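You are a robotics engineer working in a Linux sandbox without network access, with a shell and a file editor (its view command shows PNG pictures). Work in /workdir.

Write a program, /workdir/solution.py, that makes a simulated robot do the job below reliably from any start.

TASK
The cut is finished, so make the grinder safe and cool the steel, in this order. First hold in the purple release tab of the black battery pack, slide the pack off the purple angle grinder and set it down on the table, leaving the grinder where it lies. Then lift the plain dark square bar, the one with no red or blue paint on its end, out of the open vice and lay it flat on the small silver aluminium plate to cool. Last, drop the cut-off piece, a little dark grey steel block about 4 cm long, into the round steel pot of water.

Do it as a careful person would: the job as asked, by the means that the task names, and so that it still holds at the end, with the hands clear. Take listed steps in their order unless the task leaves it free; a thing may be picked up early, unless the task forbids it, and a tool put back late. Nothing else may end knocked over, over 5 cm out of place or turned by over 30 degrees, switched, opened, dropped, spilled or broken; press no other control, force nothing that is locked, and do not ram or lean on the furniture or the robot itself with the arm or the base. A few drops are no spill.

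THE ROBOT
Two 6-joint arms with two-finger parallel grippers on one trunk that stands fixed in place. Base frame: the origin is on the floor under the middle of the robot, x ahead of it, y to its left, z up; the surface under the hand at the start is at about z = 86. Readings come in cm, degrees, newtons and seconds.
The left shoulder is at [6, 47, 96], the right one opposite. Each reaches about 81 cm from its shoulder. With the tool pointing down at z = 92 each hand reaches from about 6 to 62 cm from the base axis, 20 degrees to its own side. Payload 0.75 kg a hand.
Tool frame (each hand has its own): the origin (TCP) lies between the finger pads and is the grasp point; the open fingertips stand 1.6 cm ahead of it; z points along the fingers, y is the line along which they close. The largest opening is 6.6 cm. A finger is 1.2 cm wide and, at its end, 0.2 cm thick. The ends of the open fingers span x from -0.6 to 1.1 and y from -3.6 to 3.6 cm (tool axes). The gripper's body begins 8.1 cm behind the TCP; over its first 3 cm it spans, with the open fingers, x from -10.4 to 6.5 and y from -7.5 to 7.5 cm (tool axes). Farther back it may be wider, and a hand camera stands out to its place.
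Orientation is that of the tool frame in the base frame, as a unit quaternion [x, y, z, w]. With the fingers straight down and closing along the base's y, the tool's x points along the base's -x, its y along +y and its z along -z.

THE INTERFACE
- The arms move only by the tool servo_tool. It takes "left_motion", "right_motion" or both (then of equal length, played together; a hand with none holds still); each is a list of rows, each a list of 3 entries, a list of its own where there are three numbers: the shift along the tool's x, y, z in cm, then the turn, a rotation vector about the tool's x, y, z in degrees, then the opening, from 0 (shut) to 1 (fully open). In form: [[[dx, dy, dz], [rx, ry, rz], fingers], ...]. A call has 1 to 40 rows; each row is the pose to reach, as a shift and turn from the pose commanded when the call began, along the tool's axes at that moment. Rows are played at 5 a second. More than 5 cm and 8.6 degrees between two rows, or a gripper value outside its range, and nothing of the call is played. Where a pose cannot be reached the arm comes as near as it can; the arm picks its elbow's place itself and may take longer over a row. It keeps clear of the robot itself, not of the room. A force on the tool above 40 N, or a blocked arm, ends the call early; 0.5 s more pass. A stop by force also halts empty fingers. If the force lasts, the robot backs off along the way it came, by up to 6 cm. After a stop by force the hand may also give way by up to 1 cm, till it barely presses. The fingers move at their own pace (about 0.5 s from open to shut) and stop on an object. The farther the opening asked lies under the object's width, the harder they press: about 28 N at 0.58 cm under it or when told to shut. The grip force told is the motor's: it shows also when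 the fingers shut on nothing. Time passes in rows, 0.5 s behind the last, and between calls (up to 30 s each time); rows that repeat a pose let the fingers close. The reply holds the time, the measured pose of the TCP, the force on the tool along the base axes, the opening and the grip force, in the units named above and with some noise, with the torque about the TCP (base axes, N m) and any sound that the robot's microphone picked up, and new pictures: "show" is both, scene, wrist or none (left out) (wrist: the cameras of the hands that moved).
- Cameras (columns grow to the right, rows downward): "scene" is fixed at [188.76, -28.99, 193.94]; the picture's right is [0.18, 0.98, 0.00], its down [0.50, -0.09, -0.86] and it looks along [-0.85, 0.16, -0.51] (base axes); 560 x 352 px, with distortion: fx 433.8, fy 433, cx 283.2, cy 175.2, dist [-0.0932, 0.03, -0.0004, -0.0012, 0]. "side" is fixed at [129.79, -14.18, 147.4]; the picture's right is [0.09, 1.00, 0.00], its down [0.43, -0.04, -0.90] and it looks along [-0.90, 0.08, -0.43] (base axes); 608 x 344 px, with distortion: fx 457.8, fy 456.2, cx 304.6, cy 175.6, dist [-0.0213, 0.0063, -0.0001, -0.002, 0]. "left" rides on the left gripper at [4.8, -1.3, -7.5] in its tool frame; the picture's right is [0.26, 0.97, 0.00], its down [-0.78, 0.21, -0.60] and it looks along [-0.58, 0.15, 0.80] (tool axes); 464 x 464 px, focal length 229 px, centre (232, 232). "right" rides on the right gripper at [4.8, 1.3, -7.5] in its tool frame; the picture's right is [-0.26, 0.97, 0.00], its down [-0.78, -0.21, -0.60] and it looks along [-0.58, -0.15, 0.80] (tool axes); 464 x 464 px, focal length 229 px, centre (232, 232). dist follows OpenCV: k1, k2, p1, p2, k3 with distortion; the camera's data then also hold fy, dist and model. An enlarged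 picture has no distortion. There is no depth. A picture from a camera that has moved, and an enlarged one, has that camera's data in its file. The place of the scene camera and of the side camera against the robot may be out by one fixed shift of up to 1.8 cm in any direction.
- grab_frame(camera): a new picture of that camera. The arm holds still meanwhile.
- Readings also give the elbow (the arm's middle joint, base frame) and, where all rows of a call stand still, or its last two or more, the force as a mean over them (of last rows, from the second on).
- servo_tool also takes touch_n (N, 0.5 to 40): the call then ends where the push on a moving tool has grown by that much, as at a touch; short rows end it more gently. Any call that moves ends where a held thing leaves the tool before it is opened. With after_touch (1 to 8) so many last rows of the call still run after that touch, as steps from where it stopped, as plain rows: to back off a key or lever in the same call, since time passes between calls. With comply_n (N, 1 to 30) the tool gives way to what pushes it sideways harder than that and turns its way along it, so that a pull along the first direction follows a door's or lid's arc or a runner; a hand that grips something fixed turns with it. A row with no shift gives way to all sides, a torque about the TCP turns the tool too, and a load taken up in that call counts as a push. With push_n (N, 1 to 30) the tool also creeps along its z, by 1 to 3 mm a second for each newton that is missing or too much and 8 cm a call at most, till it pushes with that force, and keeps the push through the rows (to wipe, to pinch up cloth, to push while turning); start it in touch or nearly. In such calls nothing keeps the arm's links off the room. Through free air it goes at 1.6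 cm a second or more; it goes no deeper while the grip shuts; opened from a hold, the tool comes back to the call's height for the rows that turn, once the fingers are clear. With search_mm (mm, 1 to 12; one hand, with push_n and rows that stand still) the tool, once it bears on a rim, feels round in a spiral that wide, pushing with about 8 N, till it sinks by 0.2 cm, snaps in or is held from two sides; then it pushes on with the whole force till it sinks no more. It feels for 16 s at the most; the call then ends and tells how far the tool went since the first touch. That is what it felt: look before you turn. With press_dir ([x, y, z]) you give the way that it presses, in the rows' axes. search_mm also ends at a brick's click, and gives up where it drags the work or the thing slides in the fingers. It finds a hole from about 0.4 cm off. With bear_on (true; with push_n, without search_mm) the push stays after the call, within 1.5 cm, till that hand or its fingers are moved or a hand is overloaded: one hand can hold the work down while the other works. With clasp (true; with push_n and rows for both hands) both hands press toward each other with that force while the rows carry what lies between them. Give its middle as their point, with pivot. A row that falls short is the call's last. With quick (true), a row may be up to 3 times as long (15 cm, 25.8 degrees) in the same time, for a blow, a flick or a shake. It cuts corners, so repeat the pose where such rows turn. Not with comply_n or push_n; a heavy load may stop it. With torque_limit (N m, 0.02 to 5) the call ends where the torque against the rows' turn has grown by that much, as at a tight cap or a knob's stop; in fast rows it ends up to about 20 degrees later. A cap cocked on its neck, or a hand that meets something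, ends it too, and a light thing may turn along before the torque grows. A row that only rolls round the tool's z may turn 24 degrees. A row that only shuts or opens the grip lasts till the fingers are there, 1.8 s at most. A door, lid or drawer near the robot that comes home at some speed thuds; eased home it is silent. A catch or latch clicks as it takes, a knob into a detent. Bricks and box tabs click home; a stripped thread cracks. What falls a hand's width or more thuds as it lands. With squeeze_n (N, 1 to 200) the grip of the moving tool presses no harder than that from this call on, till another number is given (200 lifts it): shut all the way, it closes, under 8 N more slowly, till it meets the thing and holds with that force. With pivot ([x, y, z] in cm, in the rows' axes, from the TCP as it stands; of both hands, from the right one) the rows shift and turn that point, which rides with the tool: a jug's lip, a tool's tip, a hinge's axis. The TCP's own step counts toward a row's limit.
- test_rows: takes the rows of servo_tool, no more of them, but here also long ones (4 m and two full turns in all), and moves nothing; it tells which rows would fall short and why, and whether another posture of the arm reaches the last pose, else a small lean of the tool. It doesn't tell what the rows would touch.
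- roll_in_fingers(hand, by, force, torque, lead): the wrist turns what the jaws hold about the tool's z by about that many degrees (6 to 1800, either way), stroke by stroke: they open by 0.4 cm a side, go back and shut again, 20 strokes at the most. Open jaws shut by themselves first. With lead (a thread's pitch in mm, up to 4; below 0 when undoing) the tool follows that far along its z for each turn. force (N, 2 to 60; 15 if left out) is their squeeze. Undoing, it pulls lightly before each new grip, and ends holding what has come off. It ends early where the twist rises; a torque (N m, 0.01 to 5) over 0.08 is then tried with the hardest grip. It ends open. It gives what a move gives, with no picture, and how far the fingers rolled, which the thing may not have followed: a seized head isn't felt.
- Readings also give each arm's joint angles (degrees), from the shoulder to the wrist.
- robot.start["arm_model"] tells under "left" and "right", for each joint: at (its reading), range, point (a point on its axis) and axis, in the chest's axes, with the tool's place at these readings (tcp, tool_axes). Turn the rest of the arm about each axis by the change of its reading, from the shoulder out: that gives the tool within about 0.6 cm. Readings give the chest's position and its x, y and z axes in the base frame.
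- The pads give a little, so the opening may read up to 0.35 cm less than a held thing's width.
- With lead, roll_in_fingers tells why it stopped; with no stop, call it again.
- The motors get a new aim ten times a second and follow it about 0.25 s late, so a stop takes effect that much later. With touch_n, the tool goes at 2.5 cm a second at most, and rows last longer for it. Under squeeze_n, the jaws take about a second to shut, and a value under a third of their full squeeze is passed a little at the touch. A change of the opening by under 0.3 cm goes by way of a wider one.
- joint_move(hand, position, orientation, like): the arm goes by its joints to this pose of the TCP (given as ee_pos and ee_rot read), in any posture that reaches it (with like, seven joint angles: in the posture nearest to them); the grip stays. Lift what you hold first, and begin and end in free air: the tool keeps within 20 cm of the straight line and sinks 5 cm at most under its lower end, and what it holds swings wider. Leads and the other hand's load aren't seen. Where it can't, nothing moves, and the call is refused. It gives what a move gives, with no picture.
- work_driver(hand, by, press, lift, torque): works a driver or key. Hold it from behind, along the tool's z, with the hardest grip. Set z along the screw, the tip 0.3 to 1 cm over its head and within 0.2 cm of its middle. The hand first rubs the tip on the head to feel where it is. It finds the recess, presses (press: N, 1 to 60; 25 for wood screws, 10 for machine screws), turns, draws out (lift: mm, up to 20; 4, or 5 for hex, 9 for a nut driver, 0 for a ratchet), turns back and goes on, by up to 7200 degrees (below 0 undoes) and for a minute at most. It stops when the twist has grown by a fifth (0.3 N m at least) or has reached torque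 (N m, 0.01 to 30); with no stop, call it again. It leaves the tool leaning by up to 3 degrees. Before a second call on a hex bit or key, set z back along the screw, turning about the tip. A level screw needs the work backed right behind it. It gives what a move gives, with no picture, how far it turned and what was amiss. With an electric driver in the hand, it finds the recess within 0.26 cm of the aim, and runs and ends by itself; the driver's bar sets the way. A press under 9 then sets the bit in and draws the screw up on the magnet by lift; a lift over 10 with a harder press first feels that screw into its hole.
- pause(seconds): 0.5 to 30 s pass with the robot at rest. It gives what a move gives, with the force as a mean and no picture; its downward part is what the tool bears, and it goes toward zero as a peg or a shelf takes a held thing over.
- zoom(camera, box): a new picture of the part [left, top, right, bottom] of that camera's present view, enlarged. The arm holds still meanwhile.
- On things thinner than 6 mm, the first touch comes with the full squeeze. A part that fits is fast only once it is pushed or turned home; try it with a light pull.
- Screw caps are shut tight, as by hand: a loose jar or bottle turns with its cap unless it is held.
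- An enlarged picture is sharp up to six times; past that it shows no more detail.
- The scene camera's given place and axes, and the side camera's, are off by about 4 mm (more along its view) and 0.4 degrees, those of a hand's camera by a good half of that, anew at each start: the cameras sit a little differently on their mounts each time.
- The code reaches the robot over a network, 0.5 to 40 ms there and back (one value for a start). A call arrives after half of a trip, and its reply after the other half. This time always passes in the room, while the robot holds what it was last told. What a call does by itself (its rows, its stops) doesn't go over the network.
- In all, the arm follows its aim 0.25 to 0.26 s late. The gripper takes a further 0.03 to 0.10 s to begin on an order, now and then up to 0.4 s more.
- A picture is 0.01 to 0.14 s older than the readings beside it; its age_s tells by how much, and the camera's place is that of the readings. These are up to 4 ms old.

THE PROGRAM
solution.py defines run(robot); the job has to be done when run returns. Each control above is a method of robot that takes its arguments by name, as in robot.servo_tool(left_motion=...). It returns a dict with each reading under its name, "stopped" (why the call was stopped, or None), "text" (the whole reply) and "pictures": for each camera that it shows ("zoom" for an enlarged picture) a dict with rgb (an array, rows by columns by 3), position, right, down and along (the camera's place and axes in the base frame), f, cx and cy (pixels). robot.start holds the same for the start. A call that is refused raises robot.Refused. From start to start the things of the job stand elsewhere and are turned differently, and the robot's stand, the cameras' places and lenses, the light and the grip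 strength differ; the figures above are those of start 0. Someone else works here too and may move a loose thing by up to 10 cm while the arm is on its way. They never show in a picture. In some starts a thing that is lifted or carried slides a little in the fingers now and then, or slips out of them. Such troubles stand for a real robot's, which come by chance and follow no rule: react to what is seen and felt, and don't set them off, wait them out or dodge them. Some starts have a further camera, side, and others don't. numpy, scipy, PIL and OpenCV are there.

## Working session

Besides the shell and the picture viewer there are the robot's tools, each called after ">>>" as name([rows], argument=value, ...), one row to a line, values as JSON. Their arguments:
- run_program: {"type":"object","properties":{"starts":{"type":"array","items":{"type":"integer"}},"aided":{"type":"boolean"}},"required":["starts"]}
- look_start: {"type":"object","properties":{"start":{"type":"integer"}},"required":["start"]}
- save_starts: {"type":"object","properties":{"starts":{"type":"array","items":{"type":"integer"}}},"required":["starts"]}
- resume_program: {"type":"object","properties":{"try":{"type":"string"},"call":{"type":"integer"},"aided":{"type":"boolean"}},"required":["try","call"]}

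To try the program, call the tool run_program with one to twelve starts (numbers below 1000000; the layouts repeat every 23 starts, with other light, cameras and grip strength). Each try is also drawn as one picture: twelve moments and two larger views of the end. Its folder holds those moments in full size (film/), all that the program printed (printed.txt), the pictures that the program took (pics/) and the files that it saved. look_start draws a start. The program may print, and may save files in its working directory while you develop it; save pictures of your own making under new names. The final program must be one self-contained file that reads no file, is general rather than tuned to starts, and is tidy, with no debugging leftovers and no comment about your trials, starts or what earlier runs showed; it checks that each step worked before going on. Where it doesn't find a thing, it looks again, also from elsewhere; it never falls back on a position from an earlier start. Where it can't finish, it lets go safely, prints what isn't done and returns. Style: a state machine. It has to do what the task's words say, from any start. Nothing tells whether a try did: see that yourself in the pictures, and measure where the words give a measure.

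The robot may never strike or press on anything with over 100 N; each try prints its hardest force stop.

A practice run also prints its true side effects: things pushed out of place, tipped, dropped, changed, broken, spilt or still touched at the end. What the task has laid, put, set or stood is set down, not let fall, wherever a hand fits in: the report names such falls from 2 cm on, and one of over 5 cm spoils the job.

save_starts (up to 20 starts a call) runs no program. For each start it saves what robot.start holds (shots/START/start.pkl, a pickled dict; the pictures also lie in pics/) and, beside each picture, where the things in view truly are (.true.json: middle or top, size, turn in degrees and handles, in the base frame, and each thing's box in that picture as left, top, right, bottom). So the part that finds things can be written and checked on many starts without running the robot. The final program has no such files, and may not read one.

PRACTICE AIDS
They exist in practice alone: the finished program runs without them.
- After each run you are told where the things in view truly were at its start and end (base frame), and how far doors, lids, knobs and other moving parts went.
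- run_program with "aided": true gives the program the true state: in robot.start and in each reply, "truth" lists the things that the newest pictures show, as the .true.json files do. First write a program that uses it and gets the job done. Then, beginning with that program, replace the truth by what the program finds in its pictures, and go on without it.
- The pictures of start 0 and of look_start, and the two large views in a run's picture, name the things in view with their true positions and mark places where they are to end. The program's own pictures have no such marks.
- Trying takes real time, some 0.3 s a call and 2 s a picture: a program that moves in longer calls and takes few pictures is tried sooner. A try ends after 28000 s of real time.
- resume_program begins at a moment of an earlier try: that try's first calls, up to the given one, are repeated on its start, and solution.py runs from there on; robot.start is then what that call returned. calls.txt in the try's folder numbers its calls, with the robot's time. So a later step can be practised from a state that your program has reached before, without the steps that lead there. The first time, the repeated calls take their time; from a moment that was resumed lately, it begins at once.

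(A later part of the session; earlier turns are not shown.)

```bash
cd /workdir && cat src/e_world.py src/g_look.py
```

```text
# ---------------------------------------------------------------- what is known of the scene

class World:
    """A Kalman filter over the things' places, the joints' offsets and the cameras' mounting errors."""

    def __init__(self, arms):
        self.arms = arms
        self.anchors = {}                 # the poses of the things that are known, as they were found
        self.traces = {}                  # the last places of those that are no longer known
        self.random = np.random.default_rng(0)
        spreads = {name: (1, 1, 1) for name in KINDS}
        spreads.update({camera: (0.35,) * 3 + (0.3,) * 3 for camera in ("scene", "side")})
        for side in arms:
            spreads.update({side: (0.15,) * 3 + (0.2,) * 3, side + " joints": (2, 0.4, 0.5, 4, 1.5, 3.5)})
        ends = np.cumsum([len(spread) for spread in spreads.values()])
        self.slots = {key: slice(end - len(spread), end) for (key, spread), end in zip(spreads.items(), ends)}
        self.x = np.zeros(ends[-1])
        self.P = np.diag(np.concatenate(list(spreads.values())) ** 2.0)
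        shared = np.zeros((len(self.x), 3))
        shared[self.slots["scene"]][:3] = shared[self.slots["side"]][:3] = 0.8 * np.eye(3)
        self.P += shared @ shared.T
        self.last_q = {side: arm.q for side, arm in arms.items()}
        for arm in arms.values():         # the readings are off by degrees, but only by millimetres at the fingers
            typical = Pose(arm.shoulder + 41 * X, DOWN)
            rows = np.zeros((3, len(self.x)))
            rows[:, self.slots[arm.side + " joints"]] = np.radians(
                [np.cross(axis, typical.p - point) for axis, point in arm.hinges(arm.ik(typical))]).T
            self.P = self.narrowed(rows.T @ rows / 0.5 ** 2)

    def narrowed(self, information):
        P = np.linalg.solve(np.eye(len(self.x)) + self.P @ information, self.P)
        return (P + P.T) / 2

    def __contains__(self, name):
        return name in self.anchors

    def __getitem__(self, name):
        if name not in self:
            raise Trouble(f"it is not known where the {name} is")
        x, y, yaw = self.x[self.slots[name]]
        return self.anchors[name].moved((x, y, 0), yaw * Z)

    def put(self, name, pose, spread=0.7):
        slot = self.slots[name]
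        self.anchors[name] = pose
        self.x[slot] = self.P[slot, :] = self.P[:, slot] = 0
        self.P[slot, slot] = np.diag([spread, spread, np.degrees(2 * spread / KINDS[name].size[0])]) ** 2

    def forget(self, name):
        if name in self:
            self.traces[name] = self[name].p
            del self.anchors[name]

    def last_place(self, name):
        return self[name].p if name in self else self.traces.get(name)

    def room(self, points, *skip):
        """How near the points come to any known thing but those named, up to 10."""
        gaps = [10.0]
        for name in set(self.anchors) - set(skip):
            local = (~self[name])(points)
            local = local[np.linalg.norm(local, axis=1) < KINDS[name].size.max() + 10]
            gaps += [part.distance(local).min() for part in KINDS[name].parts if len(local)]
        return min(gaps)

    def doubt(self, arm):
        """How uncertain the hand's orientation still is, in degrees."""
        slot = self.slots[arm.side + " joints"]
        axes = np.array([axis for axis, _ in arm.hinges(arm.q)])
        return np.sqrt(np.trace(axes.T @ self.P[slot, slot] @ axes))

    # ---- from the unknowns to pixels

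    def aim(self, view):
        """Gives the view its camera's pose as now estimated."""
        error = self.x[self.slots[view.camera]]
        if view.camera in self.arms:
            arm, offset = self.arms[view.camera], self.x[self.slots[view.camera + " joints"]]
            view.pose = arm.fk(view.q + offset) @ ~arm.fk(view.q) @ view.told @ Pose(error[:3], rot(error[3:]))
        else:
            view.pose = view.told.moved(error[:3], error[3:])

    def marks(self, view, names, pixels, supposed=()):
        """The visible edges of the named things, where they are known or `supposed` to be."""
        self.aim(view)
        things = {name: self[name] for name in self.anchors} | dict(supposed)
        marks = outline(things, names, view.pose.p, pixels / view.f)
        return only(marks, view.shows(marks.points))

    def jacobian(self, view, marks):
        """How far each mark moves in the picture for a unit of each unknown."""
        speed = np.zeros((len(marks.points), len(self.x), 3))

        def turning(axis, origin):
            return np.radians(np.cross(axis, marks.points - origin))

        axes = view.pose.R.T if view.camera in self.arms else np.eye(3)
        first = self.slots[view.camera].start
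        for k, axis in enumerate(axes):
            speed[:, first + k], speed[:, first + 3 + k] = -axis, -turning(axis, view.pose.p)
        if view.camera in self.arms:
            arm, slot = self.arms[view.camera], self.slots[view.camera + " joints"]
            speed[:, slot] = -np.stack([turning(*hinge) for hinge in arm.hinges(view.q + self.x[slot])], 1)
        for owner, name in enumerate(self.anchors):
            own, first = marks.owner == owner, self.slots[name].start
            speed[own, first], speed[own, first + 1] = X, Y
            speed[own, first + 2] = turning(Z, self[name].p)[own] * bool(KINDS[name].period)
        local, speed = (marks.points - view.pose.p) @ view.pose.R, speed @ view.pose.R
        flow = speed[..., :2] - speed[..., 2:] * (local[:, None, :2] / local[:, None, 2:])
        return (view.f * flow / local[:, None, 2:]).transpose(0, 2, 1)

    # ---- learning from a picture

    def align(self, view, names, prior):
        """Moves the unknowns, within their uncertainty, to where the edges fit the picture best."""
        root = np.linalg.cholesky(self.P)
        for spread in (1.3, 0.3):
            marks = self.marks(view, names, 12)
            if len(marks.points) < 8:
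                return
            flow = self.jacobian(view, marks) @ root
            _, sizes, basis = np.linalg.svd(flow.reshape(-1, len(self.x)), full_matrices=False)
            sizes = sizes / np.sqrt(len(flow))
            if sizes[0] * spread < 1.3:
                return
            basis, sizes = basis[sizes > 0.4], sizes[sizes > 0.4]
            flow, so_far = (flow @ basis.T).astype("f4"), basis @ np.linalg.solve(root, self.x - prior)
            places, _, layers, weights = view.strokes(marks)
            weights = np.float32(weights / (weights.sum() + 10))
            best, step = np.zeros((1, len(sizes))), np.full(len(sizes), spread)
            for blur in view.BLURS[view.BLURS <= sizes[0] * spread][::-1]:
                count = (3000 if len(best) > 1 else 12000) // len(best)
                trials = np.repeat(best, count, 0)
                trials = np.vstack([0 * step, best, trials + step * self.random.normal(size=trials.shape)]).astype("f4")
                cells = (layers + view.index(*(np.float32(places[:, i]) + batch @ flow[:, i].T for i in (0, 1)))
                         for batch in np.array_split(trials, 16))
                rates = np.concatenate([view.evidence(blur, batch) @ weights for batch in cells])
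                best = trials[np.argsort(((trials + so_far) ** 2).sum(1) / 250 - rates)[:40]]
                step = np.minimum(0.5 * step, 0.6 * blur / sizes)
            self.x = self.x + root @ (best[0] @ basis)

    def refine(self, view, names, prior):
        """Draws the edges onto the picture's; gives the uncertainty that is left."""
        P = self.P
        for reach in (3, 2, 1.5, 1.2, 1):
            marks = self.marks(view, names, 8)
            if not len(marks.points):
                break
            normals, offsets, sure = view.match(marks, reach)
            weights = view.strokes(marks)[3]
            weights = weights * sure / (1 + np.bincount(marks.owner, weights) / 25)[marks.owner]
            weights = weights / (0.7 ** 2 + (0.06 * view.f / view.depth(marks.points)) ** 2)
            J = np.einsum("ni,nik->nk", normals, self.jacobian(view, marks))
            P = self.narrowed(J.T @ (J * weights[:, None]))
            self.x = prior + P @ (J.T @ (weights * (offsets + J @ (self.x - prior))))
        return P

    def support(self, views, names, supposed=()):
        """For each named thing in view: the share of its edges that the pictures bear out, and their amount."""
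        owners = list(self.anchors | dict(supposed))
        amounts, sums = np.zeros((2, len(owners)))
        for view in views:
            marks = self.marks(view, names, 8, supposed)
            places, _, layers, weights = view.strokes(marks)
            found = view.evidence(1.8, layers + view.index(*places.T))
            np.add.at(amounts, marks.owner, weights)
            np.add.at(sums, marks.owner, weights * found)
        return {name: (total / amount, amount) for name, total, amount in zip(owners, sums, amounts) if amount > 1}

    def share(self, views, name, pose):
        """How well the views bear out a thing at that pose, from 0 to 1."""
        share, amount = self.support(views, [name], {name: pose}).get(name, (0, 0))
        return share * min(amount / (2 * KINDS[name].size[0]), 1)

    def suspicion(self, views, name, pose):
        """What speaks against a would-be bar or piece: it is inside something, part of something longer, or painted."""
        if name not in ("bar", "piece"):
            return 0.0
        length, _, height = KINDS[name].size
        if self.room(pose(np.linspace(-0.5, 0.5, 20)[:, None] * length * X + height / 2 * Z), name) < -0.3:
            return 0.4
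        if name == "piece":
            return max(0.1, *(self.share(views, name, pose @ Pose(x * X)) for x in (-4.6, 4.6))) - 0.1
        for view in views:
            along = (~pose)(self.marks(view, [name], 4, {name: pose}).points)[:, 0]
            for end in (along[along < -8], along[along > 8]):
                if len(end) > 3 and view.colourful(pose(0.95 * end[:, None] * X + height / 2 * Z)).mean() > 0.4:
                    return 1.0
        return 0.0

    def absorb(self, view, names):
        """Learns from those of the named things that one view shows where they were."""
        prior = self.x.copy()
        self.align(view, names, prior)
        P = self.refine(view, names, prior)
        support = self.support([view], names)
        borne_out = [name for name, (share, _) in support.items() if share > 0.25]
        if not borne_out:
            self.x, P = prior, self.P
        elif len(borne_out) < len(support):
            P = self.refine(view, borne_out, prior)
        self.P = P
        for side, arm in self.arms.items():
            arm.offset = self.x[self.slots[side + " joints"]].copy()

    def admit(self, view):
        """Readies a new picture: blanks the robot out of it and allows for play in the joints."""
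        view.q = self.arms[view.camera].q if view.camera in self.arms else None
        self.aim(view)
        for side, arm in self.arms.items():
            own = side == view.camera
            if own:
                travel = min(np.abs(arm.q - self.last_q[side]).max() / 15, 1.0)
                slot, self.last_q[side] = self.slots[side + " joints"], arm.q
                self.P[slot, slot] += (0.1 + travel) * np.diag(vec(0.12, 0.1, 0.1, 0.2, 0.2, 0.2) ** 2)
            shape = fingers(arm.width) + arm.held() + ([] if own else HOUSING)
            for corners in [arm.pose(part) for part in shape] + ([] if own else arm.limbs(arm.q)):
                view.cover(view.open, fill(corners, 4), 8 if own else 3)

    def uncovered(self, view, *names):
        """The part of a view that neither the robot nor a known thing takes up, but for those named."""
        mask = view.open.copy()
        self.aim(view)
        for other in set(self.anchors) - {"plate", *names}:
            for part in KINDS[other].parts:
                view.cover(mask, self[other](part.corners()), 2)
        return mask

    def search(self, name, on, rest, views, centre, reach, **turned):
        """The likeliest places of a thing that lies on the table, or on the thing named by `on`."""
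        masks = [self.uncovered(view, name, on) for view in views]
        return Search(name, rest.moved((TABLE + FLOORS.get(on, 0)) * Z), views, masks).run(centre, reach, **turned)

    def pot_floor(self, view):
        """A map of the pot's floor: how much darker each place shows in the view than what lies round it."""
        pot, line = self["pot"], np.arange(-6.5, 6.6, 0.2)
        floor = vec(*product(line, line, [1.2]))
        self.aim(view)
        inside = np.hypot(*floor.T[:2]) < POT[0].bore
        seen = inside & view.shows(pot(floor)) & ~POT[0].hides((~pot)(view.pose.p), floor)
        seen = cv2.erode(seen.astype("u1").reshape(len(line), -1), np.ones((3, 3)))
        tone = view.tones[..., 0].take(view.index(*view.project(pot(floor)).T)).reshape(seen.shape)
        dark = cv2.morphologyEx(tone * seen, cv2.MORPH_BLACKHAT, cv2.getStructuringElement(cv2.MORPH_ELLIPSE, (13, 13)))
        return cv2.erode(dark * seen, np.ones((3, 3)))

    def clutter(self, views, patches):
        """For each patch of points on the table: how much edge shows there, from 0 where it is bare to 1."""
        total, count = np.zeros(len(patches)), np.zeros(len(patches))
        for view in views:
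            mask, edges = self.uncovered(view), cv2.dilate(view.ridges.max(0), np.ones((5, 5))) > 0.7
            for k, points in enumerate(patches):
                pixels = view.index(*view.project(points).T)
                pixels = pixels[(mask.take(pixels) > 0) & (view.depth(points) > 1)]
                total[k], count[k] = total[k] + edges.take(pixels).sum(), count[k] + len(pixels)
        return (total + 1) / (count + 1)
# ---------------------------------------------------------------- looking for things

class Lookout:
    """Takes pictures, moves the hands to where they see well, and keeps the world up to date."""

    STRAY = 13.0      # how far round its last place a thing is sought first

    def __init__(self, robot, world, plan):
        self.robot, self.world, self.plan = robot, world, plan
        self.arms = list(world.arms.values())
        self.fixed = [camera for camera in ("scene", "side") if camera in robot.start["pictures"]]
        self.middle = np.mean([arm.shoulder for arm in self.arms], 0) * (1, 1, 0) + vec(43, 0, TABLE)
        self.active = None
        self.views = []

    # ---- moving about

    def park(self, arm):
        pose = Pose(arm.shoulder + vec(24, 0, 22), DOWN)
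        if np.linalg.norm(arm.pose.p - pose.p) > 5:
            arm.swing(self.plan.route(arm, arm.ik(pose)))

    def go(self, arm, pose):
        """Takes one hand to a pose in free air, with the other out of its way."""
        for other in self.arms:
            if other is not arm:
                self.park(other)
        self.active, goal = arm, arm.ik(pose)
        if goal is None:
            raise Trouble("a pose is out of reach")
        arm.swing(self.plan.route(arm, goal))

    def nearest(self, point):
        """The arms, the handier for that point first."""
        return sorted(self.arms, key=lambda arm: np.linalg.norm(arm.shoulder - point) - 15 * (arm is self.active))

    def visit(self, target, arms, used, steepness=0.6):
        """Looks at a point from a new side, with the first of the arms that can; False if none can."""
        for arm in arms:
            pose = self.plan.vantage(arm, target, used, steepness)
            if pose:
                used.append(pose)
                self.go(arm, pose)
                self.look(arm, target)
                return True
        return False

    # ---- pictures

    def enlarged(self, camera, point, half):
        """A fixed camera's view of `half` centimetres to either side of a point."""
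        picture = self.robot.start["pictures"][camera]
        x, y, depth = np.array([picture["right"], picture["down"], picture["along"]]) @ (point - picture["position"])
        size = vec(*picture["rgb"].shape[1::-1])
        reach = size * min(half * picture["f"] / depth / size[0], 0.5)
        centre = np.clip(picture["f"] * vec(x, y) / depth + (picture["cx"], picture["cy"]), reach, size - reach)
        reply = self.robot.zoom(camera=camera, box=[int(edge) for edge in (*(centre - reach), *(centre + reach))])
        return View(camera, reply["pictures"]["zoom"])

    def doubted(self, views, share):
        """The things that are well within these views, but less borne out than that share of their proof."""
        return [name for name, (found, amount) in self.world.support(views, list(self.world.anchors)).items()
                if found < share * KINDS[name].proof and amount > 4 * KINDS[name].size[0]]

    def take_in(self, views):
        """Learns from new views. A thing that seems nudged is let loose; one that seems gone is sought again."""
        world, self.views = self.world, views
        for view in views:
            world.admit(view)
        for name in self.doubted([view for view in views if view.camera in self.fixed], 1.0):
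            world.put(name, world[name], 1.0)
        for view in views:
            world.absorb(view, list(world.anchors))
        for name in self.doubted(views, 0.5):
            self.sees(name)

    def around(self, point):
        return [self.enlarged(camera, point, 25) for camera in self.fixed]

    def look(self, arm, point=None):
        """Takes in the hand camera's picture, and the fixed cameras' views round a point if one is given."""
        views = [] if point is None else self.around(point)
        self.take_in(views + [View(arm.side, self.robot.grab_frame(camera=arm.side)["pictures"][arm.side])])

    def overview(self):
        self.take_in([self.enlarged(camera, self.middle + y * Y, 36) for camera in self.fixed for y in (-25, 25)])

    # ---- finding

    def adopt(self, name, leads, views):
        """Believes the best lead of a search, if the views bear it out."""
        rate, pose = leads[0]
        if rate > KINDS[name].proof:
            self.world.put(name, pose, 1.5)
            for view in views:
                self.world.absorb(view, [name])
        return rate > KINDS[name].proof

    def leads(self, name, views, near=None):
        """Likely places of a thing, near a point or anywhere, as (rate, pose), best first."""
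        leads = []
        for rank, found in enumerate(self.searches(name, views, near)):
            leads += [(rate - self.world.suspicion(views, name, pose) - 0.02 * rank, pose) for rate, pose in found]
            if any(rate > KINDS[name].proof + 0.15 for rate, _ in leads):
                break
        return sorted(leads, key=lambda lead: -lead[0])

    def searches(self, name, views, near):
        """Seeks a thing in each way that it may lie, the likeliest first."""
        world = self.world
        for bed, rest in BEDS.get(name, [(None, UPRIGHT)]):
            search = partial(world.search, name, bed, rest, views)
            if bed is None:
                yield search(self.middle, vec(26, 54)) if near is None else search(near, self.STRAY)
            elif bed in world:
                seat = world[bed] @ SEATS.get(bed, Pose())
                if near is None or np.linalg.norm((seat.p - near)[:2]) < self.STRAY + 5:
                    rate, pose = search(seat.p, 6, yaw=seat.yaw, swing=20 if bed in SEATS else 180)[0]
                    yield [(max(rate, world.share(views, name, pose)) if name == "pack" else rate, pose)]
        if name == "bar" and near is not None and len({view.camera for view in views}) > 1:
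            yield [self.leaning(name, views, near)]

    def leaning(self, name, views, near):
        """The likeliest place of a bar that leans on something with one end on the table."""
        def sloped(slope, *where, **turned):
            rest = Pose(KINDS[name].size[0] / 2 * abs(np.sin(np.radians(slope))) * Z, rot(slope * Y))
            rate, pose = self.world.search(name, None, rest, views, *where, **turned)[0]
            return rate, slope, pose

        best = max(sloped(slope, near, self.STRAY) for slope in range(-60, 61, 8))
        for step in (4, 2, 1):
            _, slope, pose = best
            best = max(best, *(sloped(slope + by, pose.p, 2, yaw=pose.yaw, swing=8) for by in (-step, step)))
        return best[0], best[2]

    def firm(self, name, wary=True):
        """Whether the latest views plainly show a thing where it is thought to be and, if `wary`, no look-alike."""
        if name not in self.world:
            return False
        case = self.views, name, self.world[name]
        return self.world.share(*case) - (self.world.suspicion(*case) if wary else 0) > KINDS[name].proof + 0.1

    def sees(self, name, near=None):
        """Whether the latest views show a thing where it was, or else near there."""
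        near = self.world[name].p if near is None else near
        return self.firm(name) or self.adopt(name, self.leads(name, self.views, near), self.views)

    def sees_in_pot(self):
        """Whether something lies in the pot; two looks must agree, as a glint on the water can deceive one."""
        used, maps = [], []
        while len(maps) < 3 and self.visit(self.world["pot"].p, self.nearest(self.world["pot"].p), used, 0.97):
            maps.append(self.world.pot_floor(self.views[-1]))
            if (np.array(maps) > 0.08).sum(0).max() > 1:
                return True
        return False

    def survey(self, large, small):
        """Places the things from the fixed cameras; the large ones in one camera, which brings the other into line."""
        self.overview()
        first = [view for view in self.views if view.camera == self.fixed[0]]
        for name in large:
            self.adopt(name, self.leads(name, first), first)
        for view in self.views[len(first):]:
            self.world.absorb(view, list(self.world.anchors))
        for name in large + small:
            if name not in self.world:
                self.adopt(name, self.leads(name, self.views), self.views)
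        self.views = []

    def guesses(self, name):
        """Where to look for a thing: its last place, then what the fixed cameras suggest, then all over the table."""
        place = self.world.last_place(name)
        for _ in range(2):
            if place is not None:
                yield from [place] * 3
            self.overview()
            yield from (pose.p for _, pose in self.leads(name, self.views)[:3])
            yield from (self.middle + (x, y, 0) for y in (0, 20, -20, 40, -40) for x in (-10, 10))

    def find(self, name, looks=None):
        """Looks from one place after another, or from so many at most, until a thing is plainly seen."""
        if name in self.world and not self.firm(name):
            self.take_in(self.around(self.world[name].p))
        if self.firm(name):
            return
        used = []
        for guess in islice(self.guesses(name), looks):
            for _ in range(2):
                if not (self.visit(guess, self.nearest(guess), used) and self.sees(name, guess)):
                    break
                if self.firm(name):
                    return
                guess = self.world[name].p
            self.world.forget(name)
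        raise Lost(f"the {name} is nowhere to be seen")

    def study(self, arm, point):
        """Looks at a point from several sides until the arm knows where its hand truly is; True if that took a look."""
        used = [arm.pose] * (arm is self.active)
        known = len(used)
        for _ in range(3):
            if arm is not self.active or self.world.doubt(arm) > 0.55:
                self.visit(point, [arm], used)
        return len(used) > known
```

```bash
cd /workdir && cat src/h_job.py && cat src/b_things.py
```

```text
# ---------------------------------------------------------------- the job

def on_pack(heading, x, z, lean):
    """The tool's pose in the pack's frame, given the point midway between its fingertips."""
    return backed_off(Pose((x, 0, z), rot(lean * Y) @ pointing(heading, 0)), TIPS)


def about(point, shift, turn):
    """A turn about a point, and a shift."""
    return Pose(point).moved(shift, turn) @ ~Pose(point)


class Job:
    """A state machine: each state is a method that does its part, checks it and gives the next state."""

    ATTEMPTS = 8
    GENTLE, FIRM = 0.7, 1.5       # how far past the grinder's foot the hand is told to go as it levers the pack

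    def __init__(self, robot):
        self.robot = robot
        self.world = World({side: Arm(robot, side) for side in ("left", "right")})
        self.plan = Planner(self.world)
        self.eyes = Lookout(robot, self.world, self.plan)
        self.steps = [("the grinder, the vice and the pot are not all found", self.survey),
                      ("the pack is not off the grinder and set down on the table", self.find_pack),
                      ("the bar is not laid on the plate", self.find_bar),
                      ("the piece is not in the pot", self.find_piece)]
        self.grip = None          # the grip in use
        self.failed = []          # the tool's poses for the grips that were begun since the last good one
        self.refuge = None        # the pose at which the load can safely be left
        self.resume = None        # the state that goes on with that load
        self.heading = None       # which way round the hand takes the pack
        self.spot = None          # where the pack is to stand
        self.press = self.GENTLE  # firm only once the pack has proved stiff, as that pushes the grinder farther
        self.piece_carried = False
        self.released = None      # where the piece was let go

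    def run(self):
        state, entered = self.survey, Counter()
        while state:
            entered[len(self.steps), state] += 1
            if entered[len(self.steps), state] > self.ATTEMPTS:
                state = {self.give_up: self.finish, self.finish: None}.get(state, self.give_up)
                continue
            try:
                state = state()
            except Exception as trouble:          # whatever it is, the hand must not be left with its load
                print(f"{state.__name__}: {trouble}")
                if state not in (self.give_up, self.finish):
                    state = self.give_up if isinstance(trouble, Lost) else self.recover
        for step, _ in self.steps:
            print("Not done:", step)

    def next_step(self):
        del self.steps[0]
        return self.steps[0][1] if self.steps else self.finish

    def survey(self):
        """Places what the fixed cameras show; the large things must be known, so that the arms can keep clear."""
        large = ["grinder with pack", "vice", "pot"]
        self.eyes.survey(large, ["bar", "plate", "piece"])
        for name in large:
            if name not in self.world:
                self.eyes.find(name)
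        return self.next_step()

    # ---- taking hold and letting go

    def approach(self, name, arm, poses, within, wide=False):
        """Nears a thing through these poses, with a look at each; gives its small shift, or None if it has moved."""
        was, shift = self.world[name], Pose()
        for pose in poses:
            (self.eyes.go if pose is poses[0] else Arm.line)(arm, shift @ pose)
            self.eyes.look(arm, was.p if wide else None)
            plain = self.eyes.firm(name, wary=pose is poses[0])
            if not plain and not self.eyes.sees(name):
                raise Trouble(f"the {name} is no longer there")
            now, period = self.world[name], KINDS[name].period
            turn = wrap(now.yaw - was.yaw, period) if period else 0
            if np.linalg.norm(now.p - was.p) > within or abs(turn) > 6 or not (plain or self.eyes.firm(name)):
                arm.line(shift @ poses[0])
                self.eyes.views = []
                return None
            shift = about(was.p, now.p - was.p, turn * Z)
        return shift

    def shut_on(self, name, at, slack):
        arm = self.grip.arm
        arm.grip(0)
        if abs(arm.width - self.grip.span) > slack:
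            raise Trouble(f"the fingers shut to {arm.width:.1f} cm, which is no proper grip on the {name}")
        arm.load, self.refuge, self.failed = (name, ~self.grip.hold), at, []
        self.world.forget(name)

    def holding(self):
        return bool(self.grip and self.grip.arm.load) and self.grip.arm.width > self.grip.span - 0.7

    def check_load(self):
        if not self.holding():
            raise Trouble("the load has left the fingers")

    def let_go(self, floor=0.0):
        """Opens the fingers, notes where their load is to be looked for, and draws the hand up."""
        arm = self.grip.arm
        if arm.load:
            name, pose = arm.load[0], arm.pose @ arm.load[1]
            self.world.put(name, placed(*pose.p[:2], TABLE + floor, pose.yaw))
            if not self.holding():
                self.world.forget(name)
        arm.grip(self.grip.opening)
        arm.load, self.resume, self.eyes.views = None, None, []
        way = arm.straight(arm.pose, backed_off(arm.pose, 5), 0.8)
        if way and arm.pose.p[2] < TABLE + 16:
            arm.follow(way)

    def set_down(self, pose, floor=0.0):
        self.check_load()
        self.grip.arm.lower(pose)
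        self.let_go(floor)

    def take_stick(self, name, slant, delivery, then):
        """Grips the bar or the piece and lifts it; False if it is seen to have moved on the way there."""
        for _ in range(3):
            grip = self.plan.stick_grip(name, self.eyes.nearest(self.world[name].p), slant, delivery, self.failed)
            if not grip:
                raise Trouble(f"there is no way to grip the {name}")
            if not self.eyes.study(grip.arm, self.world[name].p):
                break
        self.grip, arm, at = grip, grip.arm, self.world[name]
        arm.opening = grip.opening
        self.failed.append(at @ grip.hold)
        shift = self.approach(name, arm, [backed_off(at @ grip.hold, by) for by in (HOVER, 3)], 1.0)
        if not shift:
            return False
        pose = shift @ at @ grip.hold
        arm.settle(backed_off(pose, 3))
        arm.line(pose, 0.5)
        arm.settle(pose, 0.25, 1)
        if np.linalg.norm(arm.pose.p - pose.p) > 0.7:
            raise Trouble(f"the fingers did not get round the {name}")
        self.shut_on(name, shift @ at, 0.45)
        self.resume = then
        arm.line(raised(arm.pose, 3), 0.5)
        self.check_load()
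        arm.line(backed_off(arm.pose, 4))
        return True

    def carry_over(self, name, planned, short_of):
        """Brings the load to the plate or the pot; gives the pose to leave it at, or None if that has moved."""
        self.eyes.find(name)
        _, pose = planned()
        if not pose:
            raise Trouble(f"there is no way to bring the load to the {name}")
        shift = self.approach(name, self.grip.arm, [short_of(pose, by) for by in (HOVER, 2.5)], 1.5, wide=True)
        return shift and shift @ pose

    # ---- the pack

    def standing_pack(self):
        """The pack's pose on the grinder, and the name of the thing by which that is known."""
        if "pack" in self.world:
            return self.world["pack"], "pack"
        return self.world["grinder with pack"] @ PACK_SEAT, "grinder with pack"

    def find_pack(self):
        if "grinder" in self.world:
            return self.check_pack
        self.eyes.find("grinder with pack")
        return self.plan_pack

    def plan_pack(self):
        seat, _ = self.standing_pack()
        for arm, heading in product(self.eyes.nearest(seat.p), (90, -90)):
            grip = Grip(arm, on_pack(heading, -0.2, 7.95, 8), 5.5, WIDEST)
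            if self.plan.strain(arm, [raised(seat @ grip.hold, up) for up in (0, 10)]) < BARRED:
                self.eyes.study(arm, seat.p)
                self.grip, self.heading, self.spot = grip, heading, self.plan.pack_spot(grip, seat, self.eyes.views)
                if self.spot:
                    return self.grip_pack
        raise Trouble("there is no way to take the pack off and set it down")

    def grip_pack(self):
        """Sets one fingertip on the grinder's foot and the other behind the tab, then pinches the tab in."""
        arm, (seat, name) = self.grip.arm, self.standing_pack()
        arm.opening = WIDEST
        shift = self.approach(name, arm, [seat @ on_pack(self.heading, -0.28, height, 0) for height in (17, 12)], 1.5)
        if not shift:
            return self.find_pack
        seat = shift @ seat
        arm.settle(seat @ on_pack(self.heading, -0.28, 11.3, 0), 0.12, 4)
        astride = seat @ on_pack(self.heading, -0.28, 9, 0)
        arm.line(astride, 0.5)
        if arm.pose.p[2] > astride.p[2] + 0.5:
            raise Trouble("a finger has met the top of the pack")
        arm.line(raised(seat @ self.grip.hold, -0.35), 0.3, free=False)
        felt = raised(self.grip.hold, (~seat)(arm.pose.p)[2] - self.grip.hold.p[2])
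        self.grip = self.grip._replace(hold=felt)
        arm.line(raised(seat @ felt, -min(self.press, 1)), 0.3, free=False)
        self.shut_on("pack", seat, 0.25)
        if name in self.world:
            self.world.put("grinder", self.world[name])
            self.world.forget(name)
        self.resume = self.free_pack
        return self.free_pack

    def latched(self):
        """The pack pops as it comes free and snaps as it latches."""
        return self.grip.arm.heard.rfind("pop") <= self.grip.arm.heard.rfind("snap")

    def free_pack(self):
        """Levers the pack over its detent; the front fingertip holds the grinder down, and a push adds to the grip."""
        arm, hold = self.grip.arm, self.grip.hold
        for lean in (0, 3, 6, 9):
            if self.latched():
                push = self.press * (0.8 + lean / 10)
                arm.line(self.refuge @ about(FULCRUM, (push, 0, -self.press), lean * Y) @ hold, 0.5, free=False)
        if self.latched():
            self.press = self.FIRM
            arm.line(self.refuge @ Pose((-0.7, 0, -0.3)) @ hold, 0.4, free=False)      # draws the grinder back
            self.let_go(FLOORS["grinder"])
            raise Trouble("the pack does not come free")
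        slid = Pose(((~self.refuge @ arm.pose @ ~hold)(FULCRUM) - FULCRUM) * X)
        self.world.put("grinder", self.world["grinder"] @ slid, 0.4)
        self.refuge, self.resume = self.refuge @ slid, self.slide_pack
        return self.slide_pack

    def slide_pack(self):
        """Lifts first and leans back after, as that would latch the pack again while it is on its seat."""
        arm = self.grip.arm
        arm.line(raised(arm.pose, 1.8), 0.3)
        arm.line(raised(self.refuge @ self.grip.hold, 3), 0.3)
        self.check_load()
        self.eyes.look(arm, self.refuge.p)
        tiltings = [self.world["grinder"] @ about(15 * X, 0, tilt * Y) for tilt in (0, 3, 4, 5, 6)]
        lying, *tipped = (self.world.share(self.eyes.views, "grinder", pose) for pose in tiltings)
        if self.latched() or max(tipped) > lying + 0.05:
            arm.heard, self.resume = "", None
            raise Trouble("the pack still hangs on the grinder")
        arm.line(raised(self.refuge @ self.grip.hold, 9.5), 0.6)
        self.refuge, self.resume = self.spot, self.set_pack
        return self.set_pack

    def set_pack(self):
        arm, pose = self.grip.arm, self.spot @ self.grip.hold
        arm.line(Pose((*pose.p[:2], arm.pose.p[2]), pose.R))
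        arm.line(raised(pose, 3))
        self.set_down(pose)
        return self.check_pack

    def check_pack(self):
        try:
            self.eyes.find("pack", looks=3)
        except Lost:
            print("The pack is off the grinder, but is not seen on the table")
            return self.next_step()
        self.eyes.find("grinder")
        pack, seat = self.world["pack"], self.world["grinder"] @ PACK_SEAT
        on_grinder = np.linalg.norm(pack.p - seat.p) < 4 or pack.p[2] > TABLE + 0.3
        return self.plan_pack if on_grinder and pack.R[2, 2] > 0.5 else self.next_step()

    # ---- the bar

    def find_bar(self):
        self.eyes.find("plate")
        self.eyes.find("bar")
        return self.grip_bar

    def grip_bar(self):
        return self.lay_bar if self.take_stick("bar", 35, self.plan.laying, self.lay_bar) else self.find_bar

    def lay_bar(self):
        pose = self.carry_over("plate", lambda: self.plan.laying(self.grip, self.eyes.views), raised)
        if not pose:
            return self.lay_bar
        self.set_down(pose, FLOORS["plate"])
        return self.check_bar

    def check_bar(self):
        self.eyes.find("bar")
        self.eyes.find("plate")
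        off = (~self.world["plate"])(self.world["bar"].p)
        if np.any(np.abs(off[:2]) > KINDS["plate"].size[:2] / 4):
            raise Trouble("the bar does not lie over the middle of the plate")
        return self.next_step()

    # ---- the piece

    def find_piece(self):
        if "pot" not in self.world:
            self.eyes.find("pot")
        if self.piece_carried:
            return self.check_piece
        self.eyes.find("piece")
        return self.grip_piece

    def grip_piece(self):
        dropping = lru_cache(self.plan.dropping)
        taken = self.take_stick("piece", 0, lambda grip: dropping(grip.arm, grip.span), self.drop_piece)
        return self.drop_piece if taken else self.find_piece

    def drop_piece(self):
        self.grip, self.piece_carried = self.grip._replace(opening=self.grip.span + 1.2), True
        pose = self.carry_over("pot", lambda: self.plan.dropping(self.grip.arm, self.grip.span), backed_off)
        if not pose:
            return self.drop_piece
        self.grip.arm.line(pose)
        self.check_load()
        self.released = self.grip.arm.pose.p
        self.let_go()
        return self.check_piece

    def check_piece(self):
        if self.eyes.sees_in_pot():
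            return self.next_step()
        if self.released is not None and np.linalg.norm((self.released - self.world["pot"].p)[:2]) < 3:
            print("The piece was let go inside the pot, but does not show under the water")
            return self.next_step()
        self.eyes.find("piece")
        self.piece_carried = False
        return self.grip_piece

    # ---- when things go wrong, and the end

    def leave_load(self):
        """Sets down whatever the hand still holds, and frees the hand."""
        if not self.holding():
            return self.let_go()
        arm, pose = self.grip.arm, self.refuge @ self.grip.hold
        if np.linalg.norm((arm.pose.p - pose.p)[:2]) > 2:
            self.eyes.go(arm, raised(pose, 3))
        self.set_down(pose, self.refuge.p[2] - TABLE)

    def recover(self):
        """Goes on with a load that is still held; otherwise takes the step up again from its beginning."""
        self.eyes.views = []
        if self.holding() and self.resume:
            return self.resume
        if self.grip:
            self.leave_load()
        return self.steps[0][1]

    def give_up(self):
        if self.grip:
            self.leave_load()
        return self.finish

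    def finish(self):
        for arm in self.eyes.arms:
            self.eyes.park(arm)


def run(robot):
    Job(robot).run()
# ---------------------------------------------------------------- the things (origins under their middles)

TABLE = 86.0
FLOORS = {"grinder": 0.85, "vice": 8.5, "plate": 0.4}       # how high these bear what lies on them
PACK_SEAT = Pose((-14.0, 0, FLOORS["grinder"]))       # the pack on its rails, in the grinder's frame
SEATS = {"grinder": PACK_SEAT, "vice": Pose((-4.1, 0, FLOORS["vice"]), rot(90 * Z))}
FULCRUM = vec(2.7, 0, 7.57)                           # the top of the grinder's foot, in the seated pack's frame

# What a thing may lie on (None is the table) and how, the likeliest first.
UPRIGHT = Pose()
TOPPLED = (*(Pose((5.25 * side, 0, 2.6), rot(-90 * side * Y)) for side in (1, -1)),
           *(Pose((0, 5.25 * side, 3.55), rot(90 * side * X)) for side in (1, -1)))
PROPPED = (Pose(0.6 * Z, rot(10 * X)), Pose(0.6 * Z, rot(-10 * X)), Pose(0.45 * Z, rot(-10 * Y)))
BEDS = {"pack": [(None, UPRIGHT), ("grinder", UPRIGHT), *((None, rest) for rest in TOPPLED + PROPPED)],
        "bar": [("vice", UPRIGHT), ("plate", UPRIGHT), (None, UPRIGHT), ("vice", Pose(Z))],
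        "piece": [(bed, UPRIGHT) for bed in (None, "plate")]}

# `period` is the turn after which a thing looks the same; `step` is the grid on which it is sought;
# `proof` is the share of its edges that pictures must bear out for it to count as found.
Kind = namedtuple("Kind", "parts size period step proof")


def pack_parts(x=0.0, z=0.0):
    """The battery pack: body, grey shoe (toward +x), top of the release tab (toward -x) and lamps."""
    return [Box((x - 2.5, x + 2), (-3.55, 3.55), (z, z + 10.5), 0.5),
            Box((x + 2, x + 2.6), (-3, 3), (z + 0.3, z + 9.8), 0.2),
            Box((x - 3.17, x - 2.5), (-1.5, 1.5), (z + 10, z + 10.1)),
            *(Box((x - 1, x - 0.48), (y - 0.4, y + 0.4), (z + 10.5, z + 10.57)) for y in (-1.2, 0, 1.2))]


GRINDER = [Box((-11.1, -9), (-3.65, 3.65), (0.05, 8.42), 0.5),
           Box((-16.4, -11.1), (-3.4, 3.4), (0, 0.8), 0.2, 0.5),
           Cylinder(0, (0, 3.55), (-9, -1), 2.7, 1, ()),
           Cylinder(0, (0, 3.55), (1, 9), 3.1, 1, ()),
           Cylinder(2, (13.1, 0), (0, 8), 3.0, 0),
           Cylinder(1, (13.1, 3.3), (-14, -5), 1.4, 0.5, ()),
           Cylinder(2, (13.1, 0), (8.25, 8.45), 6.2, 1, (1,), False),
           Cylinder(2, (13.1, 0), (8.45, 8.5), 4.1, 1, (1,), False)]
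VICE = [Box((-9.8, 9.8), (-7.5, 7.5), (0, 1.3), 0.4),
        Box((-9.3, -5.3), (-5, 5), (1.3, 9.35), 0.4),
        Box((-6.1, -5.3), (-5, 5), (8.5, 9.5)),
        Box((-5.3, -2.9), (-5, 5), (1.4, 8.5)),
        Box((-2.3, 0.3), (-5, 5), (8.5, 9.5)),
        Box((0.3, 3.7), (-5, 5), (3.1, 9.4), 0.4),
        Box((-2.9, 9.7), (-4, 4), (1.4, 3)),
        Box((7.7, 9.7), (-2.4, 2.4), (3, 7.4), 0.4),
        Cylinder(0, (0, 5.6), (3.7, 14.5), 0.85, 0.3, ()),
        Cylinder(0, (0, 5.6), (14.5, 16.9), 1.2, 0.5),
        Box((15, 16.5), (-6.5, 6.5), (3.8, 7.4), 0, 0),
        *(Cylinder(2, (x, y), (1.3, 1.55), 1.05, 1, (1,), False) for x in (-7.3, 6.7) for y in (-6.2, 6.2))]
POT = [Cylinder(2, (0, 0), (0.3, 12.7), 6.2, 0.5, (0,), bore=5.9),
       Cylinder(2, (0, 0), (12.7, 12.9), 6.45, 1, (1,), False, bore=5.9),
       Cylinder(2, (0, 0), (12.9, 12.95), 5.9, 1, (1,), False, bore=5.9)]

KINDS = {"grinder with pack": Kind(GRINDER + pack_parts(*PACK_SEAT.p[::2]), vec(35, 13, 11), 360, 1.5, 0.42),
         "grinder": Kind(GRINDER, vec(35, 13, 9), 360, 1.5, 0.4),
         "pack": Kind(pack_parts(), vec(5.2, 7.1, 10.5), 360, 0.8, 0.55),
         "vice": Kind(VICE, vec(20, 15, 9.5), 360, 1.2, 0.48),
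         "pot": Kind(POT, vec(13, 13, 13), 0, 0.8, 0.48),
         "plate": Kind([Box((-7.5, 7.5), (-5, 5), (0, 0.4))], vec(15, 10, 0.4), 180, 0.8, 0.62),
         "bar": Kind([Box((-11, 11), (-0.6, 0.6), (0, 1.2))], vec(22, 1.2, 1.2), 180, 0.6, 0.55),
         "piece": Kind([Box((-2, 2), (-0.6, 0.6), (0, 1.2))], vec(4, 1.2, 1.2), 180, 0.4, 0.48)}


def lump(z0, x0, y0, z1, x1=None, y1=None):
    """The eight corners of a body whose rectangular section changes evenly from z0 to z1."""
    sections = (z0, x0, y0), (z1, x1 or x0, y1 or y0)
    return np.array([(x, y, z) for z, xs, ys in sections for x in xs for y in ys], float)


def bounds(name):
    x, y, z = KINDS[name].size
    return lump(0, (-x / 2, x / 2), (-y / 2, y / 2), z)


def fill(corners, spacing=1.5):
    """Points spread through a lump."""
    cube = corners.reshape(2, 2, 2, 3)
    for axis in range(3):
        a, b = cube.take([0], axis), cube.take([1], axis)
        count = int(np.linalg.norm(b - a, axis=-1).max() / spacing) + 2
        cube = np.concatenate([a + (b - a) * s for s in np.linspace(0, 1, count)], axis)
    return cube.reshape(-1, 3)
```

```bash
cd /workdir && cat src/f_plan.py && cat runs/069_start304/out.txt | cut -c1-220 | tail -70; cat replay.py; cat brief.py
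```

```text
# ---------------------------------------------------------------- planning

HOVER = 7.0       # how far short of its goal the hand stops for a last look
BENT = 55.0       # with the elbow straighter than this, the joints' friction reads as a large force on the tool
BARRED = np.inf

# `hold` is the tool's pose in the frame of the thing; `span` is the thing's width between the fingers.
Grip = namedtuple("Grip", "arm hold span opening")


def pointing(heading, tilt):
    """The fingers down, then tilted toward the hand camera's side and turned about the vertical."""
    return rot(heading * Z) @ rot(tilt * Y) @ DOWN


def raised(pose, by=HOVER):
    return pose.moved(by * Z)


def backed_off(pose, by=HOVER):
    return pose @ Pose(-by * Z)


def likeness(R, poses):
    """How many of the poses are turned about as R is."""
    return sum(max(1 - np.linalg.norm(rotvec(R @ pose.R.T)) / 70, 0) for pose in poses)


class Planner:
    """Chooses poses and ways that keep an arm clear of the table and of the known things."""

    def __init__(self, world):
        self.world = world

    def hand_room(self, poses, opening, *skip):
        """The least room round the hand at these poses; the table counts for all but the fingers."""
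        points = hand_points(opening)
        lowest = min(pose(points[points[:, 2] < -7])[:, 2].min() for pose in poses)
        return min(lowest - TABLE - 1.5, self.world.room(np.vstack([pose(points) for pose in poses]), *skip))

    @staticmethod
    def cheapest(options, penalty):
        """Of (cost, option) pairs, the least sum of cost and penalty, and its option; None if all are barred."""
        least, best = BARRED, None
        for cost, option in sorted(options, key=itemgetter(0)):
            if cost < least:
                cost += penalty(option)
            if cost < least:
                least, best = cost, option
        return least, best

    @staticmethod
    def tightness(room, least, ample):
        return BARRED if room < least else 4 * max(ample - room, 0) / ample

    @staticmethod
    def strain(arm, poses):
        """The penalty for poses that stretch the arm; BARRED if one is beyond its easy reach."""
        postures = [arm.easy_ik(pose) for pose in poses]
        if any(q is None for q in postures):
            return BARRED
        return max(62 - postures[0][2], 0) / 7 + np.abs(postures[0] - arm.q).max() / 300

    def route(self, arm, goal):
        """Joint readings on the way to `goal`; the hand is drawn up at both ends as far as it takes to pass freely."""
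        def margins(q):
            points = arm.body(q)
            return vec(self.world.room(points), points[:, 2].min() - TABLE - 8)

        def spare(a, b, ends, growth):
            """The least margin to spare from a to b; near the `ends` it need only grow from what it is there."""
            way = np.linspace(a, b, int(np.abs(b - a).max() / 3) + 2)
            places = np.array([arm.fk(q).p for q in way])
            needed = [margins(q) - 0.5 + growth * np.linalg.norm(places - arm.fk(q).p, axis=1)[:, None] for q in ends]
            return (np.array([margins(q) for q in way]) - np.minimum(4, np.min(needed, 0))).min()

        def drawn_up(q, by):
            pose = arm.fk(q + arm.offset)
            tops = [arm.ik(raised(pose, by)), arm.ik(backed_off(pose, by)), q - vec(0, 1.4 * by, 0, 0, 0, 0)]
            tops = [top for top in tops if top is not None and top[2] >= min(q[2], BENT)]
            return max(((min(spare(q, top, [q], 0), 0), top) for top in tops), key=itemgetter(0))

        routes = []
        for by in (0, 5, 10, 16, 23, 30):
            (leaving, a), (arriving, b) = (drawn_up(q, by) if by else (0, q) for q in (arm.q, goal))
            routes.append((min(leaving, arriving, spare(a, b, (a, b), vec(0.3, 0.7))), [a, b, goal] if by else [goal]))
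            if routes[-1][0] >= 0:
                break
        least, corners = max(routes, key=itemgetter(0))
        if least < -1.5:
            raise Trouble("there is no clear way for the arm")
        return corners

    def vantage(self, arm, target, used, steepness):
        """A pose from which the hand's camera sees `target`, looking another way than from the poses `used`."""
        options = []
        for heading, tilt, distance in product(range(0, 360, 30), (-40, -20, 0, 20, 40), (29, 34)):
            R = pointing(heading, tilt)
            sight = R @ unit(vec(-0.3, 0, 1))
            pose = Pose(target - distance * sight - R @ EYE, R)
            if -sight[2] > steepness:
                cost = distance / 20 + abs(tilt) / 60 + 3 * likeness(R, used) + self.strain(arm, [pose])
                options.append((cost, pose))

        def penalty(pose):
            points = target + vec(*product((-3, 3), (-3, 3), (0.5,)))
            hidden = np.zeros(len(points), bool)
            for name in self.world.anchors:
                at = self.world[name]
                for part in KINDS[name].parts if np.linalg.norm((at.p - target)[:2]) > 6 else ():
                    hidden |= part.hides((~at)(pose(EYE)), (~at)(points))
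            return 3 * hidden.mean() + self.tightness(self.hand_room([pose], WIDEST), 6, 6)

        return self.cheapest(options, penalty)[1]

    def stick_grip(self, name, arms, slant, delivery, failed):
        """The best grip on the bar or the piece, counting in its `delivery` and shunning poses that `failed` there."""
        length, width, _ = KINDS[name].size
        at, options = self.world[name], []
        failed = [~at @ pose for pose in failed if np.linalg.norm(pose.p - at.p) < length / 2 + 2]
        if length > WIDEST:
            ways = list(product(np.arange(-7, 7.1, 0.5), (0, 180), [width]))
        else:
            ways = [*product((0, -1.2, 1.2), (0, 20, 160, 180, 200, 340), [width]), (0, 90, length), (0, 270, length)]
        for arm, (offset, turn, span), tilt in product(arms, ways, (0, 12, 24, 35, 42, 50, -12, -24, -35, -42, -50)):
            lowest = TIPS * np.cos(np.radians(tilt)) + 0.6 * abs(np.sin(np.radians(tilt)))
            hold = Pose((offset, 0, lowest + (0.25 if at(offset * X)[2] < TABLE + 1 else -0.3)), pointing(turn, tilt))
            cost = 0.6 * abs(offset) + abs(abs(tilt) - slant) / 20 + abs(wrap(turn, 90)) / 12 + (span > width)
            cost += 0.5 * arms.index(arm) + likeness(hold.R, failed)
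            cost += self.strain(arm, [at @ hold, backed_off(at @ hold)])
            options += [(cost + 0.7 * tight, Grip(arm, hold, span, span + 2.2 - tight)) for tight in (0, 1)]
        skip = [name] + ["plate"] * int(at.p[2] > TABLE + 0.2)

        def penalty(grip):
            poses = [backed_off(at @ grip.hold, by) for by in (0, 2, 4.5, HOVER)]
            tightness = self.tightness(self.hand_room(poses, grip.opening, *skip), 0.3, 1.3)
            return tightness if tightness == BARRED else tightness + delivery(grip)[0]

        return self.cheapest(options, penalty)[1]

    def laying(self, grip, views=()):
        """The cost and the tool's pose of laying the bar over the middle of the plate, lengthwise if it can be."""
        plate, turns = self.world["plate"], np.arange(0, 360, 15)
        bars = [plate @ placed(0, 0, FLOORS["plate"], turn) for turn in turns]
        costs = np.abs(wrap(turns, 180)) / 60
        if views:
            patch = fill(lump(0, (-12, 12), (-1.5, 1.5), 0), 1)
            beyond = [bar(patch)[KINDS["plate"].parts[0].distance((~plate @ bar)(patch)) > 1] for bar in bars]
            costs = costs + 6 * self.world.clutter(views, beyond)

        def penalty(bar):
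            poses = [raised(bar @ grip.hold, up) for up in (0, HOVER)]
            strain = self.strain(grip.arm, poses)
            if strain == BARRED:
                return strain
            return (strain + self.tightness(self.world.room(bar(fill(bounds("bar"))), "bar", "plate"), 1, 3.5)
                    + self.tightness(self.hand_room(poses[:1], grip.opening, "bar", "plate"), 0.3, 1.5))

        cost, bar = self.cheapest(zip(costs, bars), penalty)
        return cost, bar and bar @ grip.hold

    def dropping(self, arm, span):
        """The cost and the tool's pose of holding the piece just inside the mouth of the pot."""
        rim = self.world["pot"](KINDS["pot"].size[2] * Z)
        options = [(abs(tilt) / 50 - depth / 3 + 0.6, Pose(rim - depth * Z, pointing(heading, tilt)))
                   for heading, tilt, depth in product(range(0, 360, 30), (-35, -24, -12, 0, 12, 24, 35), (0.3, 1.8))]
        options = [(cost + self.strain(arm, [pose, backed_off(pose)]), pose) for cost, pose in options]
        return self.cheapest(options, lambda pose: self.tightness(self.hand_room([pose], span + 1.2, "piece"), 1, 2))

    def pack_spot(self, grip, seat, views):
        """A bare part of the table, beside the pack's seat on the grinder, where the hand can stand it."""
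        ground = placed(*seat.p[:2], TABLE, seat.yaw)
        spots = [ground @ Pose((x, side * y, 0)) for x in (-2, 1, 4) for y in (11.5, 13.5, 15.5) for side in (-1, 1)]
        patch = fill(lump(0, (-5, 5), (-6, 6), 0), 0.7)
        costs = 15 * self.world.clutter(views, [spot(patch) for spot in spots])
        costs += [np.linalg.norm(spot.p - ground.p) / 10 for spot in spots]

        def penalty(spot):
            poses = [raised(spot @ grip.hold, up) for up in (0, 10)]
            room = min(self.world.room(spot(fill(bounds("pack")))), self.hand_room(poses, WIDEST))
            return self.strain(grip.arm, poses) + self.tightness(room, 1.5, 3.5)

        return self.cheapest(zip(costs, spots), penalty)[1]


PRINT grip_piece: there is no way to grip the piece
== recover call 97 t 417
      grip 3.40 3.35
   let go
== find_piece call 98 t 420
   view 43 call 100 scene vice 0.80/83 grind 0.59/117 pack 0.84/15
   view 44 call 100 side vice 0.75/267 pot 0.79/10 grind 0.63/147 pack 0.85/94 piece 0.72/14
   firm piece True 0.72 0.00 [ 34.06 -35.59   8.75]
== grip_piece call 100 t 423
   grip None
PRINT grip_piece: there is no way to grip the piece
== recover call 100 t 425
      grip 3.40 3.35
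   let go
== find_piece call 101 t 428
   view 45 call 103 scene vice 0.81/83 grind 0.59/117 pack 0.84/15
   view 46 call 103 side vice 0.75/267 pot 0.80/10 grind 0.63/147 pack 0.85/94 piece 0.73/14
   firm piece True 0.73 0.00 [ 34.05 -35.59   8.7 ]
== grip_piece call 103 t 431
   grip None
PRINT grip_piece: there is no way to grip the piece
== recover call 103 t 433
      grip 3.40 3.35
   let go
== find_piece call 104 t 436
   view 47 call 106 scene vice 0.81/83 grind 0.61/117 pack 0.82/15
   view 48 call 106 side vice 0.75/267 pot 0.81/10 grind 0.63/147 pack 0.85/94 piece 0.72/14
   firm piece True 0.72 0.00 [ 34.05 -35.59   8.7 ]
== grip_piece call 106 t 440
   grip None
PRINT grip_piece: there is no way to grip the piece
== recover call 106 t 442
      grip 3.40 3.35
   let go
== find_piece call 107 t 446
   view 49 call 109 scene vice 0.81/83 grind 0.61/117 pack 0.84/15
   view 50 call 109 side vice 0.74/267 pot 0.81/10 grind 0.63/147 pack 0.85/94 piece 0.73/14
   firm piece True 0.73 0.00 [ 34.05 -35.59   8.69]
== grip_piece call 109 t 449
   grip None
PRINT grip_piece: there is no way to grip the piece
== recover call 109 t 451
      grip 3.40 3.35
   let go
== find_piece call 110 t 454
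   view 51 call 112 scene vice 0.81/83 grind 0.61/117 pack 0.84/15
   view 52 call 112 side vice 0.74/267 pot 0.80/10 grind 0.63/147 pack 0.85/94 piece 0.74/14
   firm piece True 0.74 0.00 [ 34.04 -35.59   8.73]
== grip_piece call 112 t 459
   grip None
PRINT grip_piece: there is no way to grip the piece
== recover call 112 t 465
      grip 3.40 3.35
   let go
== find_piece call 113 t 469
   view 53 call 115 scene vice 0.81/83 grind 0.61/117 pack 0.86/15
   view 54 call 115 side vice 0.75/267 pot 0.80/10 grind 0.63/147 pack 0.85/94 piece 0.72/14
   firm piece True 0.72 0.00 [ 34.04 -35.59   8.72]
== grip_piece call 115 t 473
   grip None
PRINT grip_piece: there is no way to grip the piece
== recover call 115 t 475
      grip 3.40 3.35
   let go
== give_up call 116 t 479
      grip 3.40 3.35
   let go
== finish call 117 t 482
PRINT Not done: the piece is not in the pot
END t 490
"""replay a logged run against the current src (only as long as the calls agree in kind)"""
import sys,glob,pickle,resource,time,cv2,numpy as np
src=''.join(open(f).read() for f in sorted(glob.glob(sys.argv[3] if len(sys.argv)>3 else '/workdir/src/[a-z]_*.py')))
L=pickle.load(open(sorted(glob.glob(f'/workdir/runs/{sys.argv[1]}*'))[0]+'/log.pkl','rb'))
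G={}; exec(compile(src,'sol','exec'),G)
def un(r):
    r=dict(r); r['pictures']={k:dict(p,rgb=cv2.imdecode(p['rgb'],1)) for k,p in r.get('pictures',{}).items()}; return r
class End(BaseException): pass
class R:
    Refused=KeyError; start=un(L[0][2]); i=0
    def __getattr__(s,n):
        def f(**k):
            s.i+=1
            if s.i>int(sys.argv[2]) or s.i>=len(L) or L[s.i][0]!=n: raise End
            return un(L[s.i][2])
        return f
mem=lambda: resource.getrusage(0).ru_maxrss/1024
print('base MB',mem()); t=time.process_time(); r=R(); J=G['Job'](r)
import cProfile,pstats,os
pr=cProfile.Profile() if os.environ.get('PROF') else None
try:
    pr and pr.enable(); J.run()
except End: pass
pr and (pr.disable(),pstats.Stats(pr).sort_stats('tottime').print_stats(18))
print('calls',r.i,'of',len(L),'peak MB',mem(),'cpu',time.process_time()-t)
for n in J.world.anchors: print(' ',n,J.world[n].p.round(2),round(J.world[n].yaw,1))
print([p['rgb'].shape for p in un(L[1][2])['pictures'].values()])
import sys,glob,re
for a in sys.argv[1:]:
  for d in sorted(glob.glob(f'/workdir/runs/{a}*')):
    L=open(d+'/out.txt').read().split('\n'); o=[]; F=0
    for l in L:
        if l.startswith('=='): o.append(l.split()[1]+':'+l.split()[3])
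        elif l.startswith(('PRINT','END','Trace')) or 'Error' in l: o.append('['+l[:130]+']')
        elif l.startswith('   !'): o.append('('+re.sub(r'stopped in row \d+ \(\w+ hand\): | None','',l[5:])[:70]+')')
        m=re.search(r' F \[([^\]]*)\]',l)
        if m: F=max(F,sum(float(x)**2 for x in m.group(1).split())**.5)
    print(d.split('/')[-1],f'F{F:.0f}',' '.join(o))
```

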